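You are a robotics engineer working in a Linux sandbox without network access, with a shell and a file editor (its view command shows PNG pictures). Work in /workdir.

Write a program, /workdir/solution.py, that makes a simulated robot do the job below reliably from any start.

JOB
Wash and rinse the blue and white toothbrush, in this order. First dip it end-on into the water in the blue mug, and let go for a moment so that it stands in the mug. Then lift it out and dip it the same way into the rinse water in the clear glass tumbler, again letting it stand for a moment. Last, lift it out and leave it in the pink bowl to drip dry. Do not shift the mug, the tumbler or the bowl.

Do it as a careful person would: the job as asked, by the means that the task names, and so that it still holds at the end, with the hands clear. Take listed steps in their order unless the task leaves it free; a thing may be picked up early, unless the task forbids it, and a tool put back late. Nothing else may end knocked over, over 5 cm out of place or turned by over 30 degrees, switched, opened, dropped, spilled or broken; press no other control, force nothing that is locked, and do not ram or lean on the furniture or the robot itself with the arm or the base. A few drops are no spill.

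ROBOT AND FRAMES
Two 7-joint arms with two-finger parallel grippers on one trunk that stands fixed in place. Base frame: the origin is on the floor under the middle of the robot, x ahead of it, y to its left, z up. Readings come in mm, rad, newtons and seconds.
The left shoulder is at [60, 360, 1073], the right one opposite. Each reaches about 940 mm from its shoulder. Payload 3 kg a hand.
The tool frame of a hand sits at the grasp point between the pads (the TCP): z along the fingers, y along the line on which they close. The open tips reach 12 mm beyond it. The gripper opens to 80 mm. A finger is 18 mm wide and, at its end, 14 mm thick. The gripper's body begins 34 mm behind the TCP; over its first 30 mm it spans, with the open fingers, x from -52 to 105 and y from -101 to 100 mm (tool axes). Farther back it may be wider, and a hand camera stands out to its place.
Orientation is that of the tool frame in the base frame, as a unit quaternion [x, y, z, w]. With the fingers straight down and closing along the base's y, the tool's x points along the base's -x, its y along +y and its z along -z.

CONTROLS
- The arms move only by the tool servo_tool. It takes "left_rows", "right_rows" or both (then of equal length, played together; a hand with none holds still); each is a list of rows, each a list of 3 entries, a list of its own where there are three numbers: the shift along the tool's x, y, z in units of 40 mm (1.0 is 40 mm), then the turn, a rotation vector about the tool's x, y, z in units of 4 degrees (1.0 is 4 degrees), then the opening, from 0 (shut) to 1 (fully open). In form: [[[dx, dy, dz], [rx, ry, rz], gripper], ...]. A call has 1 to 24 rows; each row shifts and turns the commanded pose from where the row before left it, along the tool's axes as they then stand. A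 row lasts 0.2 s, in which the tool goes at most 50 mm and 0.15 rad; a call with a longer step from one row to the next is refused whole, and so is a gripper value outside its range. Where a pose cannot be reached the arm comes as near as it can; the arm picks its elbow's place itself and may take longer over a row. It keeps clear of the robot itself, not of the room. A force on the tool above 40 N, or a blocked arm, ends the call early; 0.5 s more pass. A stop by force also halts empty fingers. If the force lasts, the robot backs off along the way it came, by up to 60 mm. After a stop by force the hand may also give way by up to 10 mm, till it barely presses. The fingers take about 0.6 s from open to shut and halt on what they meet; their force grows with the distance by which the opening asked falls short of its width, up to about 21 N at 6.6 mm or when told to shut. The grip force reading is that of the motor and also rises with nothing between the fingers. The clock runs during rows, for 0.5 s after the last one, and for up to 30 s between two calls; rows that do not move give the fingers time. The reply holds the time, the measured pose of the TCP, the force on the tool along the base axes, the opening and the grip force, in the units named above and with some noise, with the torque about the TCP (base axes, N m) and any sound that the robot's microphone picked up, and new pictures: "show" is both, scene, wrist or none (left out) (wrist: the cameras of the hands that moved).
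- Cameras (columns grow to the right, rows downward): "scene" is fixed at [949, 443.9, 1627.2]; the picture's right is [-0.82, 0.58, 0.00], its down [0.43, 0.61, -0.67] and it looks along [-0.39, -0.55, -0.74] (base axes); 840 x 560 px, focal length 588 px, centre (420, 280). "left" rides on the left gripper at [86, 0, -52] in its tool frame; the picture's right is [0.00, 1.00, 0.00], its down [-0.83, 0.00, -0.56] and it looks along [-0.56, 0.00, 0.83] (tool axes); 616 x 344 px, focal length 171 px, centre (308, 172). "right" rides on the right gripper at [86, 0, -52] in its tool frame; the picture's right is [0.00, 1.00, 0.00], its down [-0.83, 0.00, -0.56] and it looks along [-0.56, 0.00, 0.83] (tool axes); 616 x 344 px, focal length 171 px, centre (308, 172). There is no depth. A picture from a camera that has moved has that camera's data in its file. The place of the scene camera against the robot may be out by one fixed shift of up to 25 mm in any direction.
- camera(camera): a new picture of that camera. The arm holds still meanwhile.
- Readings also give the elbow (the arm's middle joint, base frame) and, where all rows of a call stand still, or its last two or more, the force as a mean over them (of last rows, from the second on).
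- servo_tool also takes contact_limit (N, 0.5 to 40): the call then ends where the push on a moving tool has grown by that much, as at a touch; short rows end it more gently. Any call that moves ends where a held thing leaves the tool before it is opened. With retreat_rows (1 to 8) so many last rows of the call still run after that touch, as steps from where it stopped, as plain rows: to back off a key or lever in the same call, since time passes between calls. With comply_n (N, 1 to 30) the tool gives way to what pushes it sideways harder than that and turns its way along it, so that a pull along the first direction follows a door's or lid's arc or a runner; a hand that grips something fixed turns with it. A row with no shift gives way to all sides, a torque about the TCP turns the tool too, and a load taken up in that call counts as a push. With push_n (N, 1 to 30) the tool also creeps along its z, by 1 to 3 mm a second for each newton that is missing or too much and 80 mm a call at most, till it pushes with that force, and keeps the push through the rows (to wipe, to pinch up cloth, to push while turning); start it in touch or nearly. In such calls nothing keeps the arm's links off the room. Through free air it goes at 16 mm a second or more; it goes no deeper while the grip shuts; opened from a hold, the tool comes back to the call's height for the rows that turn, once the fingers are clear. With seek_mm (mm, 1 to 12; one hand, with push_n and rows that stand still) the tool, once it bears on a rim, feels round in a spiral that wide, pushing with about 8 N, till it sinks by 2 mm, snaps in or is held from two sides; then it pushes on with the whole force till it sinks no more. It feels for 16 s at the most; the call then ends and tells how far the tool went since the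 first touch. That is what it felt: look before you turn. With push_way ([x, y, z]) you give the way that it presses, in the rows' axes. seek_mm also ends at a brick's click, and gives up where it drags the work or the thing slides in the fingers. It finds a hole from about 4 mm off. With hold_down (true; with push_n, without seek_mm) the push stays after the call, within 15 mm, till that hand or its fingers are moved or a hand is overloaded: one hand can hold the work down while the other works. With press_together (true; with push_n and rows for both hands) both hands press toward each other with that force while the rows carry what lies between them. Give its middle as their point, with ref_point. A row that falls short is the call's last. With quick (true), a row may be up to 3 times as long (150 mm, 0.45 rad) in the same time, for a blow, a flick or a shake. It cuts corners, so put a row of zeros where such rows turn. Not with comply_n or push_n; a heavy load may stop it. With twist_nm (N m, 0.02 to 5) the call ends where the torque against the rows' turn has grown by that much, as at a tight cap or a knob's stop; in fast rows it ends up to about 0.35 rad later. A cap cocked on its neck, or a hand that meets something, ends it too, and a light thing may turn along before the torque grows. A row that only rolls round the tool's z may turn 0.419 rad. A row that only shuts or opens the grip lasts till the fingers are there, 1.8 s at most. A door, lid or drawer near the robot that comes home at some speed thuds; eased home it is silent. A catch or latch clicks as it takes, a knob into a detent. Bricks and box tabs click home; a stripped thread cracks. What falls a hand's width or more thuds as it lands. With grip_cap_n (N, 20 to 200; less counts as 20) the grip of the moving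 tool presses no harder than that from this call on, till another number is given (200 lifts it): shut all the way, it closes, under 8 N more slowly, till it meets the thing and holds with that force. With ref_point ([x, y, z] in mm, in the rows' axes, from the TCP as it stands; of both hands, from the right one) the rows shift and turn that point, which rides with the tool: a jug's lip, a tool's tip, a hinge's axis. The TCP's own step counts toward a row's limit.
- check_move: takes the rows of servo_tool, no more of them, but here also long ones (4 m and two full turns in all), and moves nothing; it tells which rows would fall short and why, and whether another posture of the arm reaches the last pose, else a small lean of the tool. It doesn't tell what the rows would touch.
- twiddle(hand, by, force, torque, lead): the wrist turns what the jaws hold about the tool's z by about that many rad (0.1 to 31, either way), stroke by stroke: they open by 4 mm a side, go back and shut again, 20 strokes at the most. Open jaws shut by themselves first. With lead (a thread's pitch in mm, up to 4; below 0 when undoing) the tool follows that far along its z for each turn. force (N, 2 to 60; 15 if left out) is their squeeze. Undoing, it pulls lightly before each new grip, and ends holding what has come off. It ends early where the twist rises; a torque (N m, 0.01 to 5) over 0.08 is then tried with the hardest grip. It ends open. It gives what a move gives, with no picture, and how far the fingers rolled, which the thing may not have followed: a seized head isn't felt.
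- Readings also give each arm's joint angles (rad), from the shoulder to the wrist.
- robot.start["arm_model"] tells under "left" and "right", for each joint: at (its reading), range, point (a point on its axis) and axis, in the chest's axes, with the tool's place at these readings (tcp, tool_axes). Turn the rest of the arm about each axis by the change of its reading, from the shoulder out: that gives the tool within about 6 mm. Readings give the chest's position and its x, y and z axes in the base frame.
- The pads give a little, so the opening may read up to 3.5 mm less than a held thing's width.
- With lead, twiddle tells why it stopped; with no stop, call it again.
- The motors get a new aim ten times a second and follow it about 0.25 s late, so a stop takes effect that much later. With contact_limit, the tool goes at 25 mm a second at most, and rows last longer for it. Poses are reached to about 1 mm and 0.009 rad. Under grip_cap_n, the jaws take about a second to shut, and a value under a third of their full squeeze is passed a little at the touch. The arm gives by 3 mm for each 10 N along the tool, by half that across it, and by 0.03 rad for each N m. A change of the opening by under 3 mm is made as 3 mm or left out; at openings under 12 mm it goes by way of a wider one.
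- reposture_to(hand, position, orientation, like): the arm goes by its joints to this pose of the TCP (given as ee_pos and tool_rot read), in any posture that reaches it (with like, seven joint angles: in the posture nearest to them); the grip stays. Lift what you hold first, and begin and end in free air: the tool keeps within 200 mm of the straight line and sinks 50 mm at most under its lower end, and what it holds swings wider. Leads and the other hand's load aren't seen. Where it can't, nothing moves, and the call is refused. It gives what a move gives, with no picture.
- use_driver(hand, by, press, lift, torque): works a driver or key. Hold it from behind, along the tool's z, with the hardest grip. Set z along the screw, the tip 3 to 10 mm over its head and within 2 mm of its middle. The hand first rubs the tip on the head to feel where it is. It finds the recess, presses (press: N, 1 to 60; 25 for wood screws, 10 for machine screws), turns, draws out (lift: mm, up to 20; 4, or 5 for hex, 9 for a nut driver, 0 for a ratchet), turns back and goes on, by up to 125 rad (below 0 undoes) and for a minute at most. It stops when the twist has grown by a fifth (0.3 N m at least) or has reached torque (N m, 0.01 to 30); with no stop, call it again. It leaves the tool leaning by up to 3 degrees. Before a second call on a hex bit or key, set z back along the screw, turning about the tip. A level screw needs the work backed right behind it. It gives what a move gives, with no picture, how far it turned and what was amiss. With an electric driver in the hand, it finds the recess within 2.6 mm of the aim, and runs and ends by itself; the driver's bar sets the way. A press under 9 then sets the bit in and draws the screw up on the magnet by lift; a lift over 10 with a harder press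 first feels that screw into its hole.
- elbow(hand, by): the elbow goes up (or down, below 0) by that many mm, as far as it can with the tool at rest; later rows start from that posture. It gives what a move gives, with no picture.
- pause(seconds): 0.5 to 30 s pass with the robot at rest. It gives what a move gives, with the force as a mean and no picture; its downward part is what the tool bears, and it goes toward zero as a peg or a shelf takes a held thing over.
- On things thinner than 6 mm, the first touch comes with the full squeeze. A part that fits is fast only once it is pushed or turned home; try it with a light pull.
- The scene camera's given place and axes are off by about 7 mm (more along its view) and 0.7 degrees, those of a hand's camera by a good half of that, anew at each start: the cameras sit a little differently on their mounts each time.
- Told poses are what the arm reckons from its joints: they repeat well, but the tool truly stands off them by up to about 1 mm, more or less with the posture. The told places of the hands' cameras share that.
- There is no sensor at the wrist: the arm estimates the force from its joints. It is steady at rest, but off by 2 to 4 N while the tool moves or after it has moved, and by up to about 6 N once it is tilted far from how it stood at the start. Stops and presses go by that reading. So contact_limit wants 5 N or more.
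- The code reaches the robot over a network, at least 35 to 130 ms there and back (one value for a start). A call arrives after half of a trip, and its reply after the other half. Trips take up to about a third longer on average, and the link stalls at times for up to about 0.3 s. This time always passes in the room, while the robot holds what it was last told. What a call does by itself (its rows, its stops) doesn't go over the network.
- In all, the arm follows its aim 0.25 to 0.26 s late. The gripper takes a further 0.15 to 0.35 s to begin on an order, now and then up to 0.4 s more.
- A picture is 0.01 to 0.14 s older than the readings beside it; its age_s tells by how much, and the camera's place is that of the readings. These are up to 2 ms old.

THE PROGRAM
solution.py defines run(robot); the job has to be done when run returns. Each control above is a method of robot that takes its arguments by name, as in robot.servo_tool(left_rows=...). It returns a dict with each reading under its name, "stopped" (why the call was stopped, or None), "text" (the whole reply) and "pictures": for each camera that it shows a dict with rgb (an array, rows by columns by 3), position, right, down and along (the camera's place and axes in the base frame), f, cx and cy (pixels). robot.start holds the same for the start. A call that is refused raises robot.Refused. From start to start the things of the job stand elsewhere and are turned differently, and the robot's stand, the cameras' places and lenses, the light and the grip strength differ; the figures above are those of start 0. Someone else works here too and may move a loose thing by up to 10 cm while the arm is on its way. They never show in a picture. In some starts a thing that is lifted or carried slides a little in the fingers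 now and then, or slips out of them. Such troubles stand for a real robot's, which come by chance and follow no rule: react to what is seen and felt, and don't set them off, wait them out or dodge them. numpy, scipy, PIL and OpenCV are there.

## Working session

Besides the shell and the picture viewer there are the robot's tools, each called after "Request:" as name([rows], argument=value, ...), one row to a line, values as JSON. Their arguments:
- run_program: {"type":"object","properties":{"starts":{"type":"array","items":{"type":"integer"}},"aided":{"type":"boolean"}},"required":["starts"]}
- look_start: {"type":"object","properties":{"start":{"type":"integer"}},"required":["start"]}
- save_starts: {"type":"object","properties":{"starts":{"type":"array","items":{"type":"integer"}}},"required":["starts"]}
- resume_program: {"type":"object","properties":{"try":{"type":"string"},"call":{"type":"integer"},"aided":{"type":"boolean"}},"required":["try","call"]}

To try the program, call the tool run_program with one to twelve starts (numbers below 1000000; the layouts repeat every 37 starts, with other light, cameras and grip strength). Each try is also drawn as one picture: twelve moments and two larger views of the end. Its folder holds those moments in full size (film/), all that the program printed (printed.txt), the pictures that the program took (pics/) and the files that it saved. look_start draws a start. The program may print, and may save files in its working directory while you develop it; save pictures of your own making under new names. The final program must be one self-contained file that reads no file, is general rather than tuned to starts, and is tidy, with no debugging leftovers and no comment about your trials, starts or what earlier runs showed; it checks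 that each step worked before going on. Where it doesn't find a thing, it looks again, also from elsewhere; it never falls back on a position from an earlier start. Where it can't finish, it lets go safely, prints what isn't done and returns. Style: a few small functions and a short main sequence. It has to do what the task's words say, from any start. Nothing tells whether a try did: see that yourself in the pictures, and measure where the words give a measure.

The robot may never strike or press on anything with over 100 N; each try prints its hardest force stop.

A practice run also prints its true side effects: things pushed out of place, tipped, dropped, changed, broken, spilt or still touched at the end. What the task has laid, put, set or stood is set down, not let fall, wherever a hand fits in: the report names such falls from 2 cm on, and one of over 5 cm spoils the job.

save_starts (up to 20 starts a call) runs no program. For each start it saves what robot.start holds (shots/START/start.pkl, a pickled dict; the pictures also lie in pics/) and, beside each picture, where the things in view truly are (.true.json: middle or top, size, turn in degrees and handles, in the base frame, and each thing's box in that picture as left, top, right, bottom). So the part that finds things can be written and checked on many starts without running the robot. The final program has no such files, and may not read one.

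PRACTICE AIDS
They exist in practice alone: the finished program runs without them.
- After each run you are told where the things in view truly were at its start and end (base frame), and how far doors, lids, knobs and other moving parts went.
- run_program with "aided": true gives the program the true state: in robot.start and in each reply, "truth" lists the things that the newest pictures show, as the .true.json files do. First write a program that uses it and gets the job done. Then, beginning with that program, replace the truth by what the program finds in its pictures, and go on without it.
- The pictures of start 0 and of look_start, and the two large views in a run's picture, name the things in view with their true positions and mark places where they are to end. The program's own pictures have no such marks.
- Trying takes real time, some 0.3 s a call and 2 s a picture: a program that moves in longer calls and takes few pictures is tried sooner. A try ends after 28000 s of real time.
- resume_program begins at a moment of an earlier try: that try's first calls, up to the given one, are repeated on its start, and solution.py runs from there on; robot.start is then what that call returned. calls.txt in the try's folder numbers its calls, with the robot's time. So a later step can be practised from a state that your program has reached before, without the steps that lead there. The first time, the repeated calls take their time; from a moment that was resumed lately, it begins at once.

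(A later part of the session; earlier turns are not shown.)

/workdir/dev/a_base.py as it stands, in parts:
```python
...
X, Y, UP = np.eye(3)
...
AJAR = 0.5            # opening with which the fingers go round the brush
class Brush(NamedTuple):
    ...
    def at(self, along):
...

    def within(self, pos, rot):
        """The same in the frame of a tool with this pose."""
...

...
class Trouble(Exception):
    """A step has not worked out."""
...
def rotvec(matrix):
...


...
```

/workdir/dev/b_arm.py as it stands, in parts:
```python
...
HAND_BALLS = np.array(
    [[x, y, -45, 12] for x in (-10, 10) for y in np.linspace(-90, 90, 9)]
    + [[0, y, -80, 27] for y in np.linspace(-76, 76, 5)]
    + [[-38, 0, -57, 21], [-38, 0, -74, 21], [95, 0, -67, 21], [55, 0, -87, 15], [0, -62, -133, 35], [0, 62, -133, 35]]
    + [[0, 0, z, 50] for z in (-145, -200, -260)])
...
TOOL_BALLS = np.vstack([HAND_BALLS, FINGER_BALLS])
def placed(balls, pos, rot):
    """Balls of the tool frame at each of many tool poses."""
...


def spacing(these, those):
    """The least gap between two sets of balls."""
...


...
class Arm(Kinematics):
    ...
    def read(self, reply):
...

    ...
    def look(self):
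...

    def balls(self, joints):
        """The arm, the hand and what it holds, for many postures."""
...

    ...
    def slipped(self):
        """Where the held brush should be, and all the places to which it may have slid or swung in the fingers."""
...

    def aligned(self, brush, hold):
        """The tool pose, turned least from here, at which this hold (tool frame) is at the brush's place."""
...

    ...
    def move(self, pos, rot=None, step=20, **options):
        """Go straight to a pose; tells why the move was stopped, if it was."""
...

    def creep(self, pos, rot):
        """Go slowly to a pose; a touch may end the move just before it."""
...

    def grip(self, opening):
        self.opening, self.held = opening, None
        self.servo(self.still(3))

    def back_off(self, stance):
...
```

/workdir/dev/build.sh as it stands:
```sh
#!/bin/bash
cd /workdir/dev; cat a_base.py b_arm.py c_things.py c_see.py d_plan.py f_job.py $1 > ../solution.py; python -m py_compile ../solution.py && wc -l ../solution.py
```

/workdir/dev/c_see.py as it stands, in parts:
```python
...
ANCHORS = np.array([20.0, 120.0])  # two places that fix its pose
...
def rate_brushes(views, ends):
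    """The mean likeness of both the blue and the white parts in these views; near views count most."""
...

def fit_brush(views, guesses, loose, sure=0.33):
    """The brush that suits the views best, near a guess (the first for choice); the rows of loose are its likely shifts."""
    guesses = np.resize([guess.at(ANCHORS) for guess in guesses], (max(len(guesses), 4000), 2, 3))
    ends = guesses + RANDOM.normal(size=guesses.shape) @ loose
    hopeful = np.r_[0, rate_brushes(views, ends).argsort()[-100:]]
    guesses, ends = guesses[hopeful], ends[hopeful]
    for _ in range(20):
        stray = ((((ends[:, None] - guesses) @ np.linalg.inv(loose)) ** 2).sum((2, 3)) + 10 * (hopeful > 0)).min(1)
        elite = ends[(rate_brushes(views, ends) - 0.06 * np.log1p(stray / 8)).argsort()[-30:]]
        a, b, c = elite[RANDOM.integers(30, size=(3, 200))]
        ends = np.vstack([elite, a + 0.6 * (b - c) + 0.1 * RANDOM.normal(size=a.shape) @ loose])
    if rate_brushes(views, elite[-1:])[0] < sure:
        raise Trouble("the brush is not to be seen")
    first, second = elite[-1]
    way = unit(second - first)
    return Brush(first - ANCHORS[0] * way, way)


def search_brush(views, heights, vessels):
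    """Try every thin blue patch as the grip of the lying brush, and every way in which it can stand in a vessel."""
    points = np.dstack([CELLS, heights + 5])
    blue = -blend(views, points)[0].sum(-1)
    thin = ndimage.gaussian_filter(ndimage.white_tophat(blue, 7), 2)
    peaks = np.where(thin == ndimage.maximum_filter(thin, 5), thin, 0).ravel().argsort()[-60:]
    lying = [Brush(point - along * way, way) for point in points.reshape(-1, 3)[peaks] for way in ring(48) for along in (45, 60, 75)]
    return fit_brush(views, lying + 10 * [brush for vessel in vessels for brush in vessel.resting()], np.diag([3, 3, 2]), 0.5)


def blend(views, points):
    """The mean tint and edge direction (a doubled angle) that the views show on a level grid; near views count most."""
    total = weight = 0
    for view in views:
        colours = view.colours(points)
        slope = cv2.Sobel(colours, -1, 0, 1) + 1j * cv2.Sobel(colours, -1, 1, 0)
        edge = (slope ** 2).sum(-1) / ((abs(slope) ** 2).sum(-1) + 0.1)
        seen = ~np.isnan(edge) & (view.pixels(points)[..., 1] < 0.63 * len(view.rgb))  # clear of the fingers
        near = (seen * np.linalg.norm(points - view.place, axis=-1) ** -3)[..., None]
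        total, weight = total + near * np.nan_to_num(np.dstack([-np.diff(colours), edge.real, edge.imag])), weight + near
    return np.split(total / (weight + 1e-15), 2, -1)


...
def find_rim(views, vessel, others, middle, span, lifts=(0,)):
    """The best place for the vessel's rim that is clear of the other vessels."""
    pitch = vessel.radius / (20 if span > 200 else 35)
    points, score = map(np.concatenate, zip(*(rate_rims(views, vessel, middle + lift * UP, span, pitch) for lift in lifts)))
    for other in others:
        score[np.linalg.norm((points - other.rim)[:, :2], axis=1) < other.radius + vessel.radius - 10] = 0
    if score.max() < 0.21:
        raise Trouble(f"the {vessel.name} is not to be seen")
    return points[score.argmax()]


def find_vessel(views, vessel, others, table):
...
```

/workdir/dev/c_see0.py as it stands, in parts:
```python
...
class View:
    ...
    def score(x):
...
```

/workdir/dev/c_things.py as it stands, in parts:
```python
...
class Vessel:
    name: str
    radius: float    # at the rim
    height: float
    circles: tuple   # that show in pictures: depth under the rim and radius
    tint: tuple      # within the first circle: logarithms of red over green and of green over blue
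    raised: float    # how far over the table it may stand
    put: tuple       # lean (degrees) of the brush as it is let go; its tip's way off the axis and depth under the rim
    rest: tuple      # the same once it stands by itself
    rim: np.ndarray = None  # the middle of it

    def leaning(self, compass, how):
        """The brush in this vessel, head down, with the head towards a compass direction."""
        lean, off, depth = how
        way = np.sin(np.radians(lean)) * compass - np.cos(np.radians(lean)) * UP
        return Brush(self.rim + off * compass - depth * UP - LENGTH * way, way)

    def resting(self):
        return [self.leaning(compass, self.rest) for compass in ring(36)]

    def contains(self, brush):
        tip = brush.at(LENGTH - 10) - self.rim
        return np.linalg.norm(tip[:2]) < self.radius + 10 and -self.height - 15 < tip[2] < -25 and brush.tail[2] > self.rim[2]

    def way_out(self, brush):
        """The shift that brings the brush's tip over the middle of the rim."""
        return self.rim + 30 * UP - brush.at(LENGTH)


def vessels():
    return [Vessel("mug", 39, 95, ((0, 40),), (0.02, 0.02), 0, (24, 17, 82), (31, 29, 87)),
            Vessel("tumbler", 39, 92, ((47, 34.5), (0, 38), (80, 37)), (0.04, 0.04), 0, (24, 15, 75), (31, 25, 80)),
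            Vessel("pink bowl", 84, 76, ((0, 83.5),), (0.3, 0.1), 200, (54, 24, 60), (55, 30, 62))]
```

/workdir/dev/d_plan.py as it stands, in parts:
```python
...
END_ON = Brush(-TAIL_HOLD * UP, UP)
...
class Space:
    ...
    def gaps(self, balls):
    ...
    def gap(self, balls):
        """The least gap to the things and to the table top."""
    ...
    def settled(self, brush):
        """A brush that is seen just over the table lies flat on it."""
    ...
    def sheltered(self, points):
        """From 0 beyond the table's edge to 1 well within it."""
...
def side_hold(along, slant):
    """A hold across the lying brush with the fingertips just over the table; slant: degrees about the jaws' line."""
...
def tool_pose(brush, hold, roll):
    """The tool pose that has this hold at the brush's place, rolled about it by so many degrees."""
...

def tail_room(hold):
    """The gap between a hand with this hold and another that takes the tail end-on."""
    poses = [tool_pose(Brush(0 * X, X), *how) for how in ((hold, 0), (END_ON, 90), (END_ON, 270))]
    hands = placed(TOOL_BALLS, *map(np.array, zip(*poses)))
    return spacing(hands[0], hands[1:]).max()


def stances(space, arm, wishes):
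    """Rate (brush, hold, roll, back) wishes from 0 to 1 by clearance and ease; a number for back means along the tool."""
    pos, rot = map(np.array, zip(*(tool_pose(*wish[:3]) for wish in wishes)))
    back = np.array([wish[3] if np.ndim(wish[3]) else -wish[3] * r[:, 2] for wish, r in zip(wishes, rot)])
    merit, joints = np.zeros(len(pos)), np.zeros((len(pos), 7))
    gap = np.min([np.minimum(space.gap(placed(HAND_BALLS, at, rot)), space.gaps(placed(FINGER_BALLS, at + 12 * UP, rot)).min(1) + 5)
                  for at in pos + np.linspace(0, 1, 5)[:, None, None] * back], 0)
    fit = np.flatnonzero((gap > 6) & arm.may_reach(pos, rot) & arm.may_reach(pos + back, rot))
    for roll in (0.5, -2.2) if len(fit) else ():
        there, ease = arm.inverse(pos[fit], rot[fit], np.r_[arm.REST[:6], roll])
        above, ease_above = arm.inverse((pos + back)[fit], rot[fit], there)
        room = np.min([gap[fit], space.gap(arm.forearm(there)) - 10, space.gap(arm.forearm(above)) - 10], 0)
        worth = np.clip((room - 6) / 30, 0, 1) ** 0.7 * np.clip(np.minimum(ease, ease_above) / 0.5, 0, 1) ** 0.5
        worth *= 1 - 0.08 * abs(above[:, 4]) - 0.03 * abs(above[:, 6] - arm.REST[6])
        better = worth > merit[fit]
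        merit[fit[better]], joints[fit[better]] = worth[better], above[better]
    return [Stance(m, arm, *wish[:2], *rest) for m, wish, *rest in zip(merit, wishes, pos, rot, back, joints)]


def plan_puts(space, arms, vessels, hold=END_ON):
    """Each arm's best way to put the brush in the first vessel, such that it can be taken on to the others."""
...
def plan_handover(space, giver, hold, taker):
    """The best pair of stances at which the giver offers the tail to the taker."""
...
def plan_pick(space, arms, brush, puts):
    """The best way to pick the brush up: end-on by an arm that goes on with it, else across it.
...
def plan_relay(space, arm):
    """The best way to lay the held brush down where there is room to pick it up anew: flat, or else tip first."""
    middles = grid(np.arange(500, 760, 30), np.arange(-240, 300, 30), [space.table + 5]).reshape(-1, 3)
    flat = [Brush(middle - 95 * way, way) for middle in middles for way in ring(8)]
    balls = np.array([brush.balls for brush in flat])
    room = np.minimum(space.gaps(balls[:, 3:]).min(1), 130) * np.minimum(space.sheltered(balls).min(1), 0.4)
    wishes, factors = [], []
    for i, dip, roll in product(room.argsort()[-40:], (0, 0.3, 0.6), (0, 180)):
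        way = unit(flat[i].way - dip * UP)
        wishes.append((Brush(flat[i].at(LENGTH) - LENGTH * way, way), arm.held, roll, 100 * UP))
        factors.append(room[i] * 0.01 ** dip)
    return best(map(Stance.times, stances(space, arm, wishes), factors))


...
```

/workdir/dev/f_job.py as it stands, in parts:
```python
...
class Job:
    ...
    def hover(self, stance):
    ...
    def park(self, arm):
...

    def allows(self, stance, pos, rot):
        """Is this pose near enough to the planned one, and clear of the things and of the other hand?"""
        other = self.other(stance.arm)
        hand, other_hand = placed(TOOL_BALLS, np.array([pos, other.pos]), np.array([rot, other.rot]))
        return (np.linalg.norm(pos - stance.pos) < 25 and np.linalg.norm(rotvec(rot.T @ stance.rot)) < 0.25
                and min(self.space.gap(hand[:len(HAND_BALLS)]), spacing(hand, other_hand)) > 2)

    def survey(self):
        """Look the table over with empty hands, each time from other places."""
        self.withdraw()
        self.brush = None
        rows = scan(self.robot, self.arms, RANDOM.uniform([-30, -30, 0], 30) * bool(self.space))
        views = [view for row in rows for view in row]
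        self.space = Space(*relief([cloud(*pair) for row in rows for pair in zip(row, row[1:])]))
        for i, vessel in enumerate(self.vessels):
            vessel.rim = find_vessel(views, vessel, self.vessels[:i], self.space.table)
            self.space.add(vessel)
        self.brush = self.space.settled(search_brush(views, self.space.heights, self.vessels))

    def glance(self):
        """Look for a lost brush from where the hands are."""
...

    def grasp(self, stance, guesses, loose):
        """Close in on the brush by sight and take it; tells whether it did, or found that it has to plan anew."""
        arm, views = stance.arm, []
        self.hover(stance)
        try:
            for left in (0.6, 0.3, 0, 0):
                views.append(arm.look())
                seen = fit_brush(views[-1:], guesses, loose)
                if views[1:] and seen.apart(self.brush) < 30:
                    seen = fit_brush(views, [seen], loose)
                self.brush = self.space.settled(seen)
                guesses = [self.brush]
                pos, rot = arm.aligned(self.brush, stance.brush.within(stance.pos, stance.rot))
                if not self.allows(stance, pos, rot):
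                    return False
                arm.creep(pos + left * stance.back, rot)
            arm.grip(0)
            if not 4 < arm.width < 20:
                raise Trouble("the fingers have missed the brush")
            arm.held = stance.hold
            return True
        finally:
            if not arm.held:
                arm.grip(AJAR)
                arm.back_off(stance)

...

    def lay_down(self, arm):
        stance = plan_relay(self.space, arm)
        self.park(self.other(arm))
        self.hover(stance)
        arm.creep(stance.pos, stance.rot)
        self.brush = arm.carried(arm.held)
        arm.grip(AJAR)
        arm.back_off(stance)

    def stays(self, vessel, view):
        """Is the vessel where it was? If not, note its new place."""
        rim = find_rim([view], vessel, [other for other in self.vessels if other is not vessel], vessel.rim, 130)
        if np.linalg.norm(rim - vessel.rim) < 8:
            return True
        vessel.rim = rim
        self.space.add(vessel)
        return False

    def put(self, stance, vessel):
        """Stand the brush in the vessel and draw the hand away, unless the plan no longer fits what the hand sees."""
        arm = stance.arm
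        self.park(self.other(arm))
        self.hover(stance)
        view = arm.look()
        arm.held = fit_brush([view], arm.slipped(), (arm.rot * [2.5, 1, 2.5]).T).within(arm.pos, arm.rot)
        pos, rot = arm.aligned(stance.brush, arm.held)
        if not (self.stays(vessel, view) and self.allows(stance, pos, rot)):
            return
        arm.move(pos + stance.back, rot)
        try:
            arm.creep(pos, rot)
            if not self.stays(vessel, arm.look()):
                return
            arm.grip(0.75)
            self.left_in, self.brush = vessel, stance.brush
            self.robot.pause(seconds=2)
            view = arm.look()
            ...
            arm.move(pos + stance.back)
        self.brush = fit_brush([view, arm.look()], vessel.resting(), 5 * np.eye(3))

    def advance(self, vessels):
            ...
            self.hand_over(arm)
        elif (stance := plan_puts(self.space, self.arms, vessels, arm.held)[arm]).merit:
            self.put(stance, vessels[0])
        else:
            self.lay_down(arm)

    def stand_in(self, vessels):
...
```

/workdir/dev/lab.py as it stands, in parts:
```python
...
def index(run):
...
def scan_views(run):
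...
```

View /workdir/dev/z.jpg

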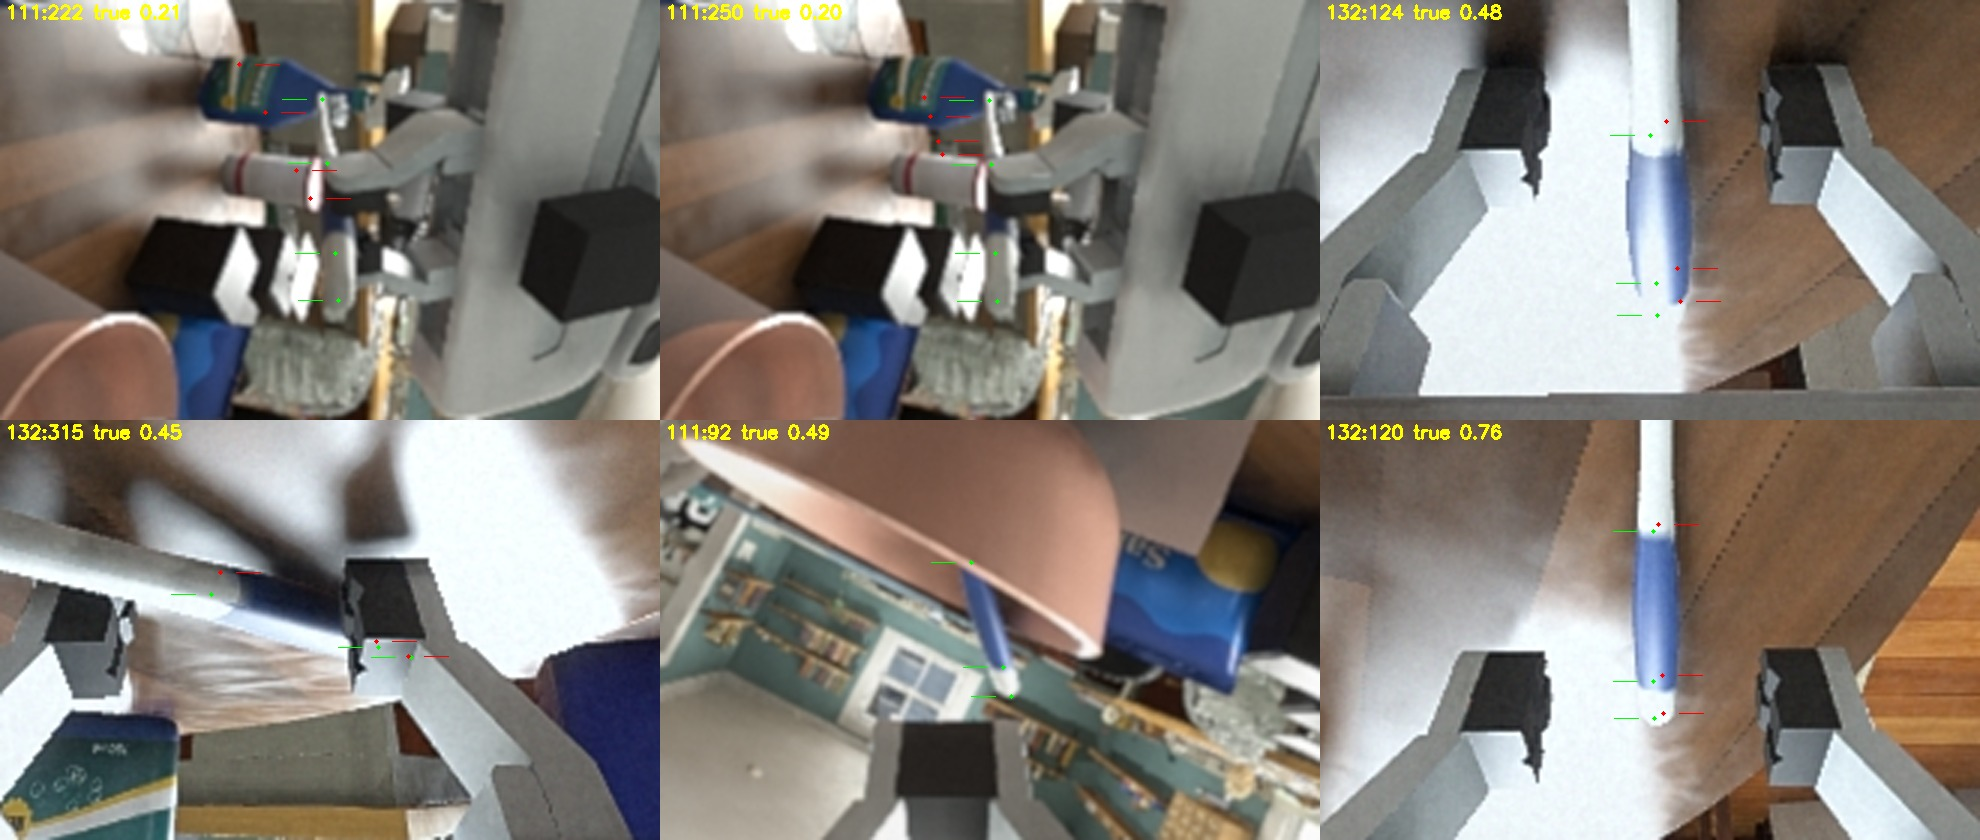

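```bash
cd /workdir/dev; python - <<'EOF'
def sub(f,a,b):
    s=open(f).read(); assert s.count(a)==1,(f,a,s.count(a)); open(f,'w').write(s.replace(a,b))
def between(f,a,b,new):
    s=open(f).read(); i=s.index(a); j=s.index(b,i); open(f,'w').write(s[:i]+new+s[j:])
# seeing
sub('c_see.py','def fit_brush(views, guesses, loose, sure=0.33):','def fit_brush(views, guesses, loose=4 * np.eye(3), sure=0.35):')
sub('c_see.py','np.diag([3, 3, 2]), 0.5)','np.diag([3, 3, 2]))')
sub('c_see.py','''        edge = (slope ** 2).sum(-1) / ((abs(slope) ** 2).sum(-1) + 0.1)
''','''        edge = (slope ** 2).sum(-1) * ((abs(slope) ** 2).sum(-1) + 0.1) ** -1
''')
sub('c_see.py','if score.max() < 0.21:','if score.max() < vessel.sure:')
sub('c_things.py','''    raised: float ''','''    sure: float      # the least rating by which it counts as seen
    raised: float ''')
sub('c_things.py','(0.02, 0.02), 0,','(0.02, 0.02), 0.45, 0,')
sub('c_things.py','(0.04, 0.04), 0,','(0.04, 0.04), 0.21, 0,')
sub('c_things.py','(0.3, 0.1), 200,','(0.3, 0.1), 0.3, 200,')
# arm
sub('b_arm.py','''    def grip(self, opening):''','''    def touch_down(self, pos, rot):
        """Feel for what the brush lies on, so that the fingertips end just over it."""
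        if self.move(pos - 7 * UP, rot, step=1.2, contact_limit=6):
            self.move(self.pos + 1.2 * UP)

    def grip(self, opening):''')
# planning
between('d_plan.py','def tail_room','def stances','''def tail_room(hold):
    """The gap between a hand with this hold and another that takes the tail end-on, or less if little blue shows."""
    poses = [tool_pose(Brush(0 * X, X), *how) for how in ((hold, 0), (END_ON, 90), (END_ON, 270))]
    hands = placed(TOOL_BALLS, *map(np.array, zip(*poses)))
    return min(spacing(hands[0], hands[1:]).max(), -hold.tail @ hold.way - 47)


''')
sub('d_plan.py','''    room = np.minimum(space.gaps(balls[:, 3:]).min(1), 130) * np.minimum(space.sheltered(balls).min(1), 0.4)
''','''    hands = placed(HAND_BALLS, *map(np.array, zip(*(tool_pose(brush, side_hold(85, 0), 0) for brush in flat))))
    room = space.gaps(np.hstack([balls, hands])).min(1).clip(0, 60) * space.sheltered(balls).min(1).clip(0, 0.4)
''')
sub('d_plan.py','room.argsort()[-40:]','room.argsort()[-80:]')
# job
between('f_job.py','    def allows','    def survey','''    def room(self, arm, pos, rot):
        """The gap that the hand at this pose leaves to the things and to the other hand."""
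        other = self.other(arm)
        hand, other_hand = placed(TOOL_BALLS, np.array([pos, other.pos]), np.array([rot, other.rot]))
        return min(self.space.gap(hand[:len(HAND_BALLS)]), spacing(hand, other_hand))

    def allows(self, stance, pos, rot):
        """Will this pose do in place of the planned one?"""
        near = np.linalg.norm(pos - stance.pos) < 25 and np.linalg.norm(rotvec(rot.T @ stance.rot)) < 0.25
        return near and self.room(stance.arm, pos, rot) > 2

''')
between('f_job.py','    def grasp','    def lay_down','''    def close_in(self, stance, guesses):
        """Bring the open fingers round the brush by sight; tells whether the plan still fits what they have seen."""
        arm = stance.arm
        views = [arm.look()]
        sideways = max((-45, 45, -25, 25), key=lambda y: min(self.room(arm, arm.pos + y * arm.rot[:, 1], arm.rot), 15) + abs(y) / 9)
        arm.move(arm.pos + sideways * arm.rot[:, 1])
        for left in (0.6, 0.07, 0):
            views.append(arm.look())
            seen = fit_brush(views, guesses, sure=0.45)
            if rate_brushes(views[-1:], seen.at(ANCHORS)[None]) < 0.3:
                raise Trouble("the brush has moved")
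            self.brush = self.space.settled(seen)
            guesses = [self.brush]
            pos, rot = arm.aligned(self.brush, stance.brush.within(stance.pos, stance.rot))
            if not self.allows(stance, pos, rot):
                return False
            if left or stance.hold is END_ON:
                arm.creep(pos + left * stance.back, rot)
            else:
                arm.touch_down(pos, rot)
        return True

    def grasp(self, stance, guesses):
        """Take the brush, or else back off; tells whether it is held."""
        arm = stance.arm
        self.hover(stance)
        try:
            if self.close_in(stance, guesses):
                arm.grip(0)
                if not 4 < arm.width < 17:
                    raise Trouble("the fingers have missed the brush")
                arm.held = stance.hold
        finally:
            if not arm.held:
                arm.grip(AJAR)
                arm.back_off(stance)
        return bool(arm.held)

    def pick(self, vessels):
        stance = plan_pick(self.space, self.arms, self.brush, plan_puts(self.space, self.arms, vessels))
        arm, inside = stance.arm, [vessel for vessel in self.vessels if vessel.contains(self.brush)]
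        self.park(self.other(arm))
        if self.grasp(stance, [self.brush]):
            self.left_in = None
            arm.move(arm.pos + (inside[0].way_out(self.brush) if inside else 140 * UP), step=14)

    def hand_over(self, giver):
        offer, take = plan_handover(self.space, giver, giver.held, self.other(giver))
        self.park(take.arm)
        self.hover(offer)
        giver.move(offer.pos, offer.rot)
        if self.grasp(take, giver.slipped()):
            giver.grip(AJAR)
            giver.back_off(offer)
            self.park(giver)
        else:
            giver.held = self.brush.within(giver.pos, giver.rot)

''')
sub('f_job.py','if np.linalg.norm(rim - vessel.rim) < 8:','if np.linalg.norm(rim - vessel.rim) < 12:')
sub('f_job.py','''            if not self.stays(vessel, arm.look()):
                return
''','')
sub('f_job.py','vessel.resting(), 5 * np.eye(3))','vessel.resting(), sure=0.3)')
sub('f_job.py','''        elif (stance := plan_puts(self.space, self.arms, vessels, arm.held)[arm]).merit:
            self.put(stance, vessels[0])
        else:
            self.lay_down(arm)
''','''        elif arm.held.way[2] > 0.8 and (stance := plan_puts(self.space, self.arms, vessels, arm.held)[arm]).merit:
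            self.put(stance, vessels[0])
        else:
            self.lay_down(arm)
            self.glance()
''')
EOF
./build.sh z_dev.py; OMP_NUM_THREADS=1 python -W error - <<'EOF'
from lab import *
V,T=scan_views('008_start111'); t=time.time(); print(find_vessel(V,vessels()[0],[],750),time.time()-t)
EOF
```

```text
987 ../solution.py
[618.1         14.76428571 845.        ] 2.6119258403778076Exception ignored in: <_io.FileIO name='z_dev.py' mode='rb' closefd=True>
Traceback (most recent call last):
  File "/workdir/dev/lab.py", line 3, in <module>
    src=open('z_dev.py').read()
ResourceWarning: unclosed file <_io.TextIOWrapper name='z_dev.py' mode='r' encoding='UTF-8'>
Exception ignored in: <_io.FileIO name='a_base.py' mode='rb' closefd=True>
Traceback (most recent call last):
  File "/workdir/dev/lab.py", line 4, in <genexpr>
    exec(''.join(open(f).read() for f in ('a_base.py','b_arm.py','c_things.py','c_see.py' if os.path.exists('c_see.py') else 'c_see0.py','d_plan.py'))+src[:src.index('class DEV')])
ResourceWarning: unclosed file <_io.TextIOWrapper name='a_base.py' mode='r' encoding='UTF-8'>
Exception ignored in: <_io.FileIO name='b_arm.py' mode='rb' closefd=True>
Traceback (most recent call last):
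  File "/workdir/dev/lab.py", line 4, in <genexpr>
    exec(''.join(open(f).read() for f in ('a_base.py','b_arm.py','c_things.py','c_see.py' if os.path.exists('c_see.py') else 'c_see0.py','d_plan.py'))+src[:src.index('class DEV')])
ResourceWarning: unclosed file <_io.TextIOWrapper name='b_arm.py' mode='r' encoding='UTF-8'>
Exception ignored in: <_io.FileIO name='c_things.py' mode='rb' closefd=True>
Traceback (most recent call last):
  File "/workdir/dev/lab.py", line 4, in <genexpr>
    exec(''.join(open(f).read() for f in ('a_base.py','b_arm.py','c_things.py','c_see.py' if os.path.exists('c_see.py') else 'c_see0.py','d_plan.py'))+src[:src.index('class DEV')])
ResourceWarning: unclosed file <_io.TextIOWrapper name='c_things.py' mode='r' encoding='UTF-8'>
Exception ignored in: <_io.FileIO name='c_see.py' mode='rb' closefd=True>
Traceback (most recent call last):
  File "/workdir/dev/lab.py", line 4, in <genexpr>
    exec(''.join(open(f).read() for f in ('a_base.py','b_arm.py','c_things.py','c_see.py' if os.path.exists('c_see.py') else 'c_see0.py','d_plan.py'))+src[:src.index('class DEV')])
ResourceWarning: unclosed file <_io.TextIOWrapper name='c_see.py' mode='r' encoding='UTF-8'>
Exception ignored in: <_io.FileIO name='d_plan.py' mode='rb' closefd=True>
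Traceback (most recent call last):
  File "/workdir/dev/lab.py", line 4, in <genexpr>
    exec(''.join(open(f).read() for f in ('a_base.py','b_arm.py','c_things.py','c_see.py' if os.path.exists('c_see.py') else 'c_see0.py','d_plan.py'))+src[:src.index('class DEV')])
ResourceWarning: unclosed file <_io.TextIOWrapper name='d_plan.py' mode='r' encoding='UTF-8'>
Exception ignored in: <_io.FileIO name='../runs/008_start111/log.pkl' mode='rb' closefd=True>
Traceback (most recent call last):
  File "/workdir/dev/lab.py", line 5, in logs
    def logs(run): return pickle.load(open(f'../runs/{run}/log.pkl','rb'))
ResourceWarning: unclosed file <_io.BufferedReader name='../runs/008_start111/log.pkl'>
Exception ignored in: <_io.FileIO name='../runs/008_start111/sums.pkl' mode='rb' closefd=True>
Traceback (most recent call last):
  File "/workdir/dev/lab.py", line 11, in index
    _idx[run]=pickle.load(open(f,'rb'))
ResourceWarning: unclosed file <_io.BufferedReader name='../runs/008_start111/sums.pkl'>
```

Request:
run_program(starts=[111,112,118,121,132,137,142,117,125,135], aided=true)

```text
start 111: the program ran to its end; ended at 268 s after 102 calls; force stops 0; side effects: none; picture: runs/010_start111/film.png
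truly, at the start (base frame, mm): toothbrush middle [629.0, 188.0, 758.0], turned -86.0 degrees; mug middle [600.0, 6.0, 797.0], turned -152.0 degrees; tumbler middle [728.0, 218.0, 796.0], turned 171.0 degrees; pink bowl middle [835.0, -180.0, 899.0], turned 90.0 degrees; book middle [850.0, -212.0, 842.0], turned 114.0 degrees; spray bottle trigger middle [857.0, 399.0, 975.0], turned to -0.0 degrees (shut 0.0, open 20.0); book middle [850.0, -216.0, 805.0], turned 111.0 degrees
truly, at the end (base frame, mm): toothbrush middle [791.0, -177.0, 924.0], turned -23.0 degrees; mug middle [601.0, 6.0, 797.0], turned -155.0 degrees; tumbler middle [728.0, 218.0, 796.0], turned 170.0 degrees; pink bowl middle [835.0, -180.0, 899.0], turned 90.0 degrees
truly, parts that move: spray bottle trigger turns from 0 (shut) to 20 (open) degrees: -0 at the start, -0 to -0 on the way, -0 at the end
22 STOP stopped in row 11 (left hand): the force on the tool changed by as much as was asked; the commanded pose now lies on the row's line, as far along as the tool got
92 ERR /put 2 0.41 [-1. -1. -0.] [27. 27. 46.]
surv pick hand put pick put pick put pick with

start 112: the program ran to its end; ended at 228 s after 91 calls; force stops 0; side effects: none; picture: runs/010_start112/film.png
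truly, at the start (base frame, mm): toothbrush middle [744.0, -128.0, 758.0], turned 119.0 degrees; mug middle [578.0, -43.0, 797.0], turned -161.0 degrees; tumbler middle [399.0, 55.0, 796.0], turned 82.0 degrees; pink bowl middle [930.0, 135.0, 899.0], turned 180.0 degrees; spray bottle trigger middle [351.0, 157.0, 975.0], turned to -0.0 degrees (shut 0.0, open 20.0); lid middle [385.0, 315.0, 891.0], turned -160.0 degrees; dial scale pan middle [464.0, 445.0, 888.0], slid to -0.0 (shut -2.0, open 20.0); black tea tin middle [625.0, 295.0, 807.0], turned -165.0 degrees; spray bottle middle [385.0, 170.0, 885.0], turned 20.0 degrees; blue cracker bag middle [745.0, 350.0, 822.0], turned -158.0 degrees; wipes canister middle [385.0, 315.0, 821.0], turned -160.0 degrees
truly, at the end (base frame, mm): toothbrush middle [909.0, 167.0, 923.0], turned -58.0 degrees; mug middle [579.0, -43.0, 797.0], turned -162.0 degrees; tumbler middle [399.0, 55.0, 796.0], turned 82.0 degrees; pink bowl middle [930.0, 135.0, 899.0], turned 180.0 degrees; lid middle [385.0, 315.0, 891.0], turned -160.0 degrees; spray bottle trigger middle [351.0, 157.0, 975.0], turned to -0.0 degrees (shut 0.0, open 20.0); dial scale pan middle [464.0, 445.0, 888.0], slid to -0.0 (shut -2.0, open 20.0)
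truly, parts that move: spray bottle trigger turns from 0 (shut) to 20 (open) degrees: -0 at the start, -0 to -0 on the way, -0 at the end; dial scale pan slides from -2 (shut) to 20 (open) mm: -0 at the start, -0 to -0 on the way, -0 at the end
22 STOP stopped in row 12 (right hand): the force on the tool changed by as much as was asked; the commanded pose now lies on the row's line, as far along as the tool got
90 ERR /put 2 0.45 [-10.   8.   8.] [-4. 14.  6.]
surv pick hand put pick put pick put with

start 118: the program ran to its end; ended at 323 s after 123 calls; force stops 0; side effects: none; picture: runs/010_start118/film.png
truly, at the start (base frame, mm): toothbrush middle [783.0, -114.0, 758.0], turned 71.0 degrees; mug middle [582.0, 33.0, 797.0], turned -91.0 degrees; tumbler middle [447.0, 61.0, 796.0], turned -2.0 degrees; pink bowl middle [930.0, 135.0, 899.0], turned 180.0 degrees; spray bottle trigger middle [351.0, 157.0, 975.0], turned to -0.0 degrees (shut 0.0, open 20.0); lid middle [385.0, 315.0, 891.0], turned -160.0 degrees; spray bottle middle [385.0, 170.0, 885.0], turned 20.0 degrees; dial scale pan middle [464.0, 445.0, 888.0], slid to -0.0 (shut -2.0, open 20.0); wipes canister middle [385.0, 315.0, 821.0], turned -160.0 degrees; black tea tin middle [625.0, 295.0, 807.0], turned -165.0 degrees
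truly, at the end (base frame, mm): toothbrush middle [906.0, 166.0, 922.0], turned -62.0 degrees; mug middle [582.0, 33.0, 797.0], turned -91.0 degrees; tumbler middle [447.0, 61.0, 796.0], turned -2.0 degrees; pink bowl middle [930.0, 135.0, 899.0], turned -180.0 degrees; lid middle [385.0, 315.0, 891.0], turned -160.0 degrees; spray bottle trigger middle [351.0, 157.0, 975.0], turned to -0.0 degrees (shut 0.0, open 20.0); dial scale pan middle [464.0, 445.0, 888.0], slid to -0.0 (shut -2.0, open 20.0)
truly, parts that move: spray bottle trigger turns from 0 (shut) to 20 (open) degrees: -0 at the start, -0 to -0 on the way, -0 at the end; dial scale pan slides from -2 (shut) to 20 (open) mm: -0 at the start, -0 to -0 on the way, -0 at the end
12 ERR find_vessel pink bowl [-3.8 -4.8  4.2]
22 STOP stopped in row 13 (right hand): the force on the tool changed by as much as was asked; the commanded pose now lies on the row's line, as far along as the tool got
On the way to the pink bowl: the brush is not to be seen.
93 ERR /glance 2 0.44 [-320. -276. -117.] [-332.    9.  -42.]
99 ERR /pick/grasp 2 0.56 [-313. -276. -115.] [-336.   12.  -33.]
101 ERR /pick/grasp 3 0.55 [-312. -276. -116.] [-335.   13.  -33.]
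103 ERR /pick/grasp 4 0.54 [-311. -276. -116.] [-334.   13.  -33.]
On the way to the pink bowl: the fingers have missed the brush.
121 ERR /survey 24 0.48 [-15.  -6.  14.] [-1. 11.  5.]
surv pick hand put pick put pick put!90 glan pick!107 surv with

start 121: the program ran to its end; ended at 353 s after 122 calls; force stops 0; side effects: none; picture: runs/010_start121/film.png
truly, at the start (base frame, mm): toothbrush middle [617.0, -28.0, 758.0], turned 23.0 degrees; mug middle [864.0, 147.0, 797.0], turned -74.0 degrees; tumbler middle [690.0, 126.0, 796.0], turned -121.0 degrees; pink bowl middle [835.0, -230.0, 899.0], turned 90.0 degrees; spray bottle trigger middle [857.0, 350.0, 975.0], turned to -0.0 degrees (shut 0.0, open 20.0)
truly, at the end (base frame, mm): toothbrush middle [731.0, -142.0, 755.0], turned 44.0 degrees; mug middle [864.0, 147.0, 797.0], turned -74.0 degrees; tumbler middle [692.0, 128.0, 796.0], turned -118.0 degrees; pink bowl middle [835.0, -230.0, 899.0], turned 90.0 degrees
truly, parts that move: spray bottle trigger turns from 0 (shut) to 20 (open) degrees: -0 at the start, -0 to -0 on the way, -0 at the end; dial scale pan slides from -2 (shut) to 20 (open) mm: -0 at the start, -0 to -0 on the way, -0 at the end
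23 STOP stopped in row 15 (right hand): the force on the tool changed by as much as was asked; the commanded pose now lies on the row's line, as far along as the tool got
82 MOVED tumbler [690.0, 126.0, 796.0] [691.0, 128.0, 796.0]
84 STOP stopped in row 12 (right hand): the held thing left the tool; the commanded pose is now the measured one
On the way to the pink bowl: the brush has slipped out of the fingers.
On the way to the pink bowl: the place is out of reach or too cramped.
On the way to the pink bowl: the place is out of reach or too cramped.
On the way to the pink bowl: the place is out of reach or too cramped.
117 ERR /survey 24 0.46 [-4. -1. 26.] [-4. -1. 12.]
On the way to the pink bowl: the place is out of reach or too cramped.
121 ERR /glance 2 0.47 [392. 579.   7.] [437. 489. -11.]
On the way to the pink bowl: the place is out of reach or too cramped.
Not done: putting the brush in the pink bowl.
surv pick hand put pick put pick put!84 glan pick!88 surv pick!101 glan pick!104 surv pick!118 glan pick!121 with

start 132: the program ran to its end; ended at 328 s after 121 calls; force stops 0; side effects: none; picture: runs/010_start132/film.png
truly, at the start (base frame, mm): toothbrush middle [709.0, 117.0, 758.0], turned 90.0 degrees; mug middle [835.0, -19.0, 797.0], turned 34.0 degrees; tumbler middle [800.0, 110.0, 796.0], turned 90.0 degrees; pink bowl middle [835.0, -280.0, 899.0], turned 90.0 degrees; spray bottle trigger middle [857.0, 299.0, 975.0], turned to -0.0 degrees (shut 0.0, open 20.0); book middle [850.0, -312.0, 842.0], turned 114.0 degrees
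truly, at the end (base frame, mm): toothbrush middle [807.0, -255.0, 922.0], turned -42.0 degrees; mug middle [835.0, -19.0, 797.0], turned 34.0 degrees; tumbler middle [800.0, 110.0, 796.0], turned 90.0 degrees; pink bowl middle [835.0, -280.0, 899.0], turned 90.0 degrees
truly, parts that move: spray bottle trigger turns from 0 (shut) to 20 (open) degrees: -0 at the start, -0 to -0 on the way, -0 at the end; dial scale pan slides from -2 (shut) to 20 (open) mm: -0 at the start, -0 to -0 on the way, -0 at the end
On the way to the mug: the place is out of reach or too cramped.
On the way to the mug: the place is out of reach or too cramped.
36 ERR /pick/grasp 3 0.52 [87. 23.  1.] [111.  24.  -1.]
On the way to the mug: the brush has moved.
51 STOP stopped in row 11 (left hand): the force on the tool changed by as much as was asked; the commanded pose now lies on the row's line, as far along as the tool got
112 ERR find_rim pink bowl [ 4.8 -3.8 -3.6]
119 ERR /put 2 0.39 [ 175. -114.   12.] [-64.  46.  14.]
surv pick!13 glan pick!16 surv pick!38 glan pick hand put pick put pick put with

start 137: the program ran to its end; ended at 305 s after 115 calls; force stops 0; side effects: none; picture: runs/010_start137/film.png
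truly, at the start (base frame, mm): toothbrush middle [582.0, 73.0, 758.0], turned 90.0 degrees; mug middle [639.0, -182.0, 797.0], turned -79.0 degrees; tumbler middle [677.0, 116.0, 796.0], turned 59.0 degrees; pink bowl middle [835.0, -280.0, 899.0], turned 90.0 degrees
truly, at the end (base frame, mm): toothbrush middle [802.0, -257.0, 922.0], turned -42.0 degrees; mug middle [639.0, -182.0, 797.0], turned -79.0 degrees; tumbler middle [678.0, 116.0, 796.0], turned 57.0 degrees; pink bowl middle [835.0, -280.0, 899.0], turned 90.0 degrees
truly, parts that move: spray bottle trigger turns from 0 (shut) to 20 (open) degrees: -0 at the start, -0 to -0 on the way, -0 at the end
22 STOP stopped in row 11 (left hand): the force on the tool changed by as much as was asked; the commanded pose now lies on the row's line, as far along as the tool got
43 STOP stopped in row 10 (right hand): the force on the tool changed by as much as was asked; the commanded pose now lies on the row's line, as far along as the tool got
113 ERR /put 2 0.52 [-5. 10.  5.] [-10.   5.   6.]
surv pick lay_ glan pick hand put pick put pick put with

start 142: the program ran to its end; ended at 368 s after 124 calls; force stops 0; side effects: none; picture: runs/010_start142/film.png
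truly, at the start (base frame, mm): toothbrush middle [682.0, 189.0, 758.0], turned -178.0 degrees; mug middle [641.0, -55.0, 797.0], turned -91.0 degrees; tumbler middle [690.0, 278.0, 796.0], turned 13.0 degrees; pink bowl middle [835.0, -180.0, 899.0], turned 90.0 degrees; spray bottle trigger middle [857.0, 400.0, 975.0], turned to -0.0 degrees (shut 0.0, open 20.0)
truly, at the end (base frame, mm): toothbrush middle [797.0, -170.0, 921.0], turned -21.0 degrees; mug middle [643.0, -54.0, 797.0], turned -89.0 degrees; tumbler middle [690.0, 278.0, 796.0], turned 13.0 degrees; pink bowl middle [835.0, -180.0, 899.0], turned 90.0 degrees
truly, parts that move: spray bottle trigger turns from 0 (shut) to 20 (open) degrees: -0 at the start, -0 to -0 on the way, -0 at the end
23 STOP stopped in row 13 (right hand): the force on the tool changed by as much as was asked; the commanded pose now lies on the row's line, as far along as the tool got
62 MOVED mug [641.0, -55.0, 797.0] [643.0, -54.0, 798.0]
67 STOP stopped in row 12 (right hand): the force on the tool changed by as much as was asked; the commanded pose now lies on the row's line, as far along as the tool got
On the way to the pink bowl: the brush is not to be seen.
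95 ERR /glance 2 0.42 [ 231.  176. -103.] [218. 342. -24.]
On the way to the pink bowl: the place is out of reach or too cramped.
On the way to the pink bowl: the brush is not to be seen.
surv pick hand put pick put pick put!92 glan pick!96 surv!108 surv with

start 117: the program ran to its end; ended at 231 s after 92 calls; force stops 0; side effects: none; picture: runs/010_start117/film.png
truly, at the start (base frame, mm): toothbrush middle [744.0, -122.0, 758.0], turned -106.0 degrees; mug middle [709.0, 152.0, 797.0], turned 71.0 degrees; tumbler middle [442.0, 49.0, 796.0], turned 108.0 degrees; pink bowl middle [930.0, 135.0, 899.0], turned 180.0 degrees; dial scale pan middle [464.0, 445.0, 888.0], slid to -0.0 (shut -2.0, open 20.0); lid middle [385.0, 315.0, 891.0], turned -160.0 degrees; spray bottle trigger middle [351.0, 157.0, 975.0], turned to -0.0 degrees (shut 0.0, open 20.0); black tea tin middle [625.0, 295.0, 807.0], turned -165.0 degrees; dial postal scale middle [465.0, 443.0, 806.0], turned -158.0 degrees; wipes canister middle [385.0, 315.0, 821.0], turned -160.0 degrees; spray bottle middle [385.0, 170.0, 885.0], turned 20.0 degrees; light meter middle [555.0, 450.0, 787.0], turned -160.0 degrees; blue cracker bag middle [745.0, 350.0, 822.0], turned -158.0 degrees
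truly, at the end (base frame, mm): toothbrush middle [905.0, 104.0, 923.0], turned 41.0 degrees; mug middle [709.0, 152.0, 797.0], turned 71.0 degrees; tumbler middle [442.0, 49.0, 796.0], turned 108.0 degrees; pink bowl middle [930.0, 135.0, 899.0], turned 180.0 degrees; lid middle [385.0, 315.0, 891.0], turned -160.0 degrees; spray bottle trigger middle [351.0, 157.0, 975.0], turned to -0.0 degrees (shut 0.0, open 20.0); dial scale pan middle [464.0, 445.0, 888.0], slid to -0.0 (shut -2.0, open 20.0)
truly, parts that move: dial scale pan slides from -2 (shut) to 20 (open) mm: -0 at the start, -0 to -0 on the way, -0 at the end; spray bottle trigger turns from 0 (shut) to 20 (open) degrees: -0 at the start, -0 to -0 on the way, -0 at the end
22 STOP stopped in row 11 (right hand): the force on the tool changed by as much as was asked; the commanded pose now lies on the row's line, as far along as the tool got
91 ERR /put 2 0.37 [168. 133.  24.] [-55. -45.  16.]
surv pick hand put pick put pick put with

start 125: the program ran to its end; ended at 235 s after 91 calls; force stops 0; side effects: none; picture: runs/010_start125/film.png
truly, at the start (base frame, mm): toothbrush middle [667.0, -39.0, 758.0], turned -161.0 degrees; mug middle [873.0, 89.0, 797.0], turned -89.0 degrees; tumbler middle [691.0, 237.0, 796.0], turned -104.0 degrees; pink bowl middle [835.0, -230.0, 899.0], turned 90.0 degrees; spray bottle trigger middle [857.0, 349.0, 975.0], turned to -0.0 degrees (shut 0.0, open 20.0)
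truly, at the end (base frame, mm): toothbrush middle [826.0, -269.0, 923.0], turned 87.0 degrees; mug middle [873.0, 89.0, 797.0], turned -90.0 degrees; tumbler middle [692.0, 237.0, 796.0], turned -105.0 degrees; pink bowl middle [835.0, -230.0, 899.0], turned 90.0 degrees
truly, parts that move: spray bottle trigger turns from 0 (shut) to 20 (open) degrees: -0 at the start, -0 to -0 on the way, -0 at the end; dial scale pan slides from -2 (shut) to 20 (open) mm: -0 at the start, -0 to -0 on the way, -0 at the end
22 STOP stopped in row 13 (right hand): the force on the tool changed by as much as was asked; the commanded pose now lies on the row's line, as far along as the tool got
83 ERR find_rim pink bowl [ -2.4 -10.6   3.7]
surv pick hand put pick put pick put with

start 135: the program ran to its end; ended at 230 s after 91 calls; force stops 0; side effects: none; picture: runs/010_start135/film.png
truly, at the start (base frame, mm): toothbrush middle [774.0, -113.0, 758.0], turned -112.0 degrees; mug middle [673.0, 145.0, 797.0], turned 101.0 degrees; tumbler middle [375.0, 53.0, 796.0], turned -161.0 degrees; pink bowl middle [930.0, 135.0, 899.0], turned 180.0 degrees; spray bottle trigger middle [351.0, 157.0, 975.0], turned to -0.0 degrees (shut 0.0, open 20.0); lid middle [385.0, 315.0, 891.0], turned -160.0 degrees; dial scale pan middle [464.0, 445.0, 888.0], slid to -0.0 (shut -2.0, open 20.0); black tea tin middle [625.0, 295.0, 807.0], turned -165.0 degrees
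truly, at the end (base frame, mm): toothbrush middle [915.0, 170.0, 922.0], turned -61.0 degrees; mug middle [674.0, 145.0, 797.0], turned 101.0 degrees; tumbler middle [375.0, 53.0, 796.0], turned -161.0 degrees; pink bowl middle [930.0, 135.0, 899.0], turned 180.0 degrees; lid middle [385.0, 315.0, 891.0], turned -160.0 degrees; spray bottle trigger middle [351.0, 157.0, 975.0], turned to -0.0 degrees (shut 0.0, open 20.0); dial scale pan middle [464.0, 445.0, 888.0], slid to -0.0 (shut -2.0, open 20.0)
truly, parts that move: spray bottle trigger turns from 0 (shut) to 20 (open) degrees: -0 at the start, -0 to -0 on the way, -0 at the end; dial scale pan slides from -2 (shut) to 20 (open) mm: -0 at the start, -0 to -0 on the way, -0 at the end
22 STOP stopped in row 13 (right hand): the force on the tool changed by as much as was asked; the commanded pose now lies on the row's line, as far along as the tool got
surv pick hand put pick put pick put with
```

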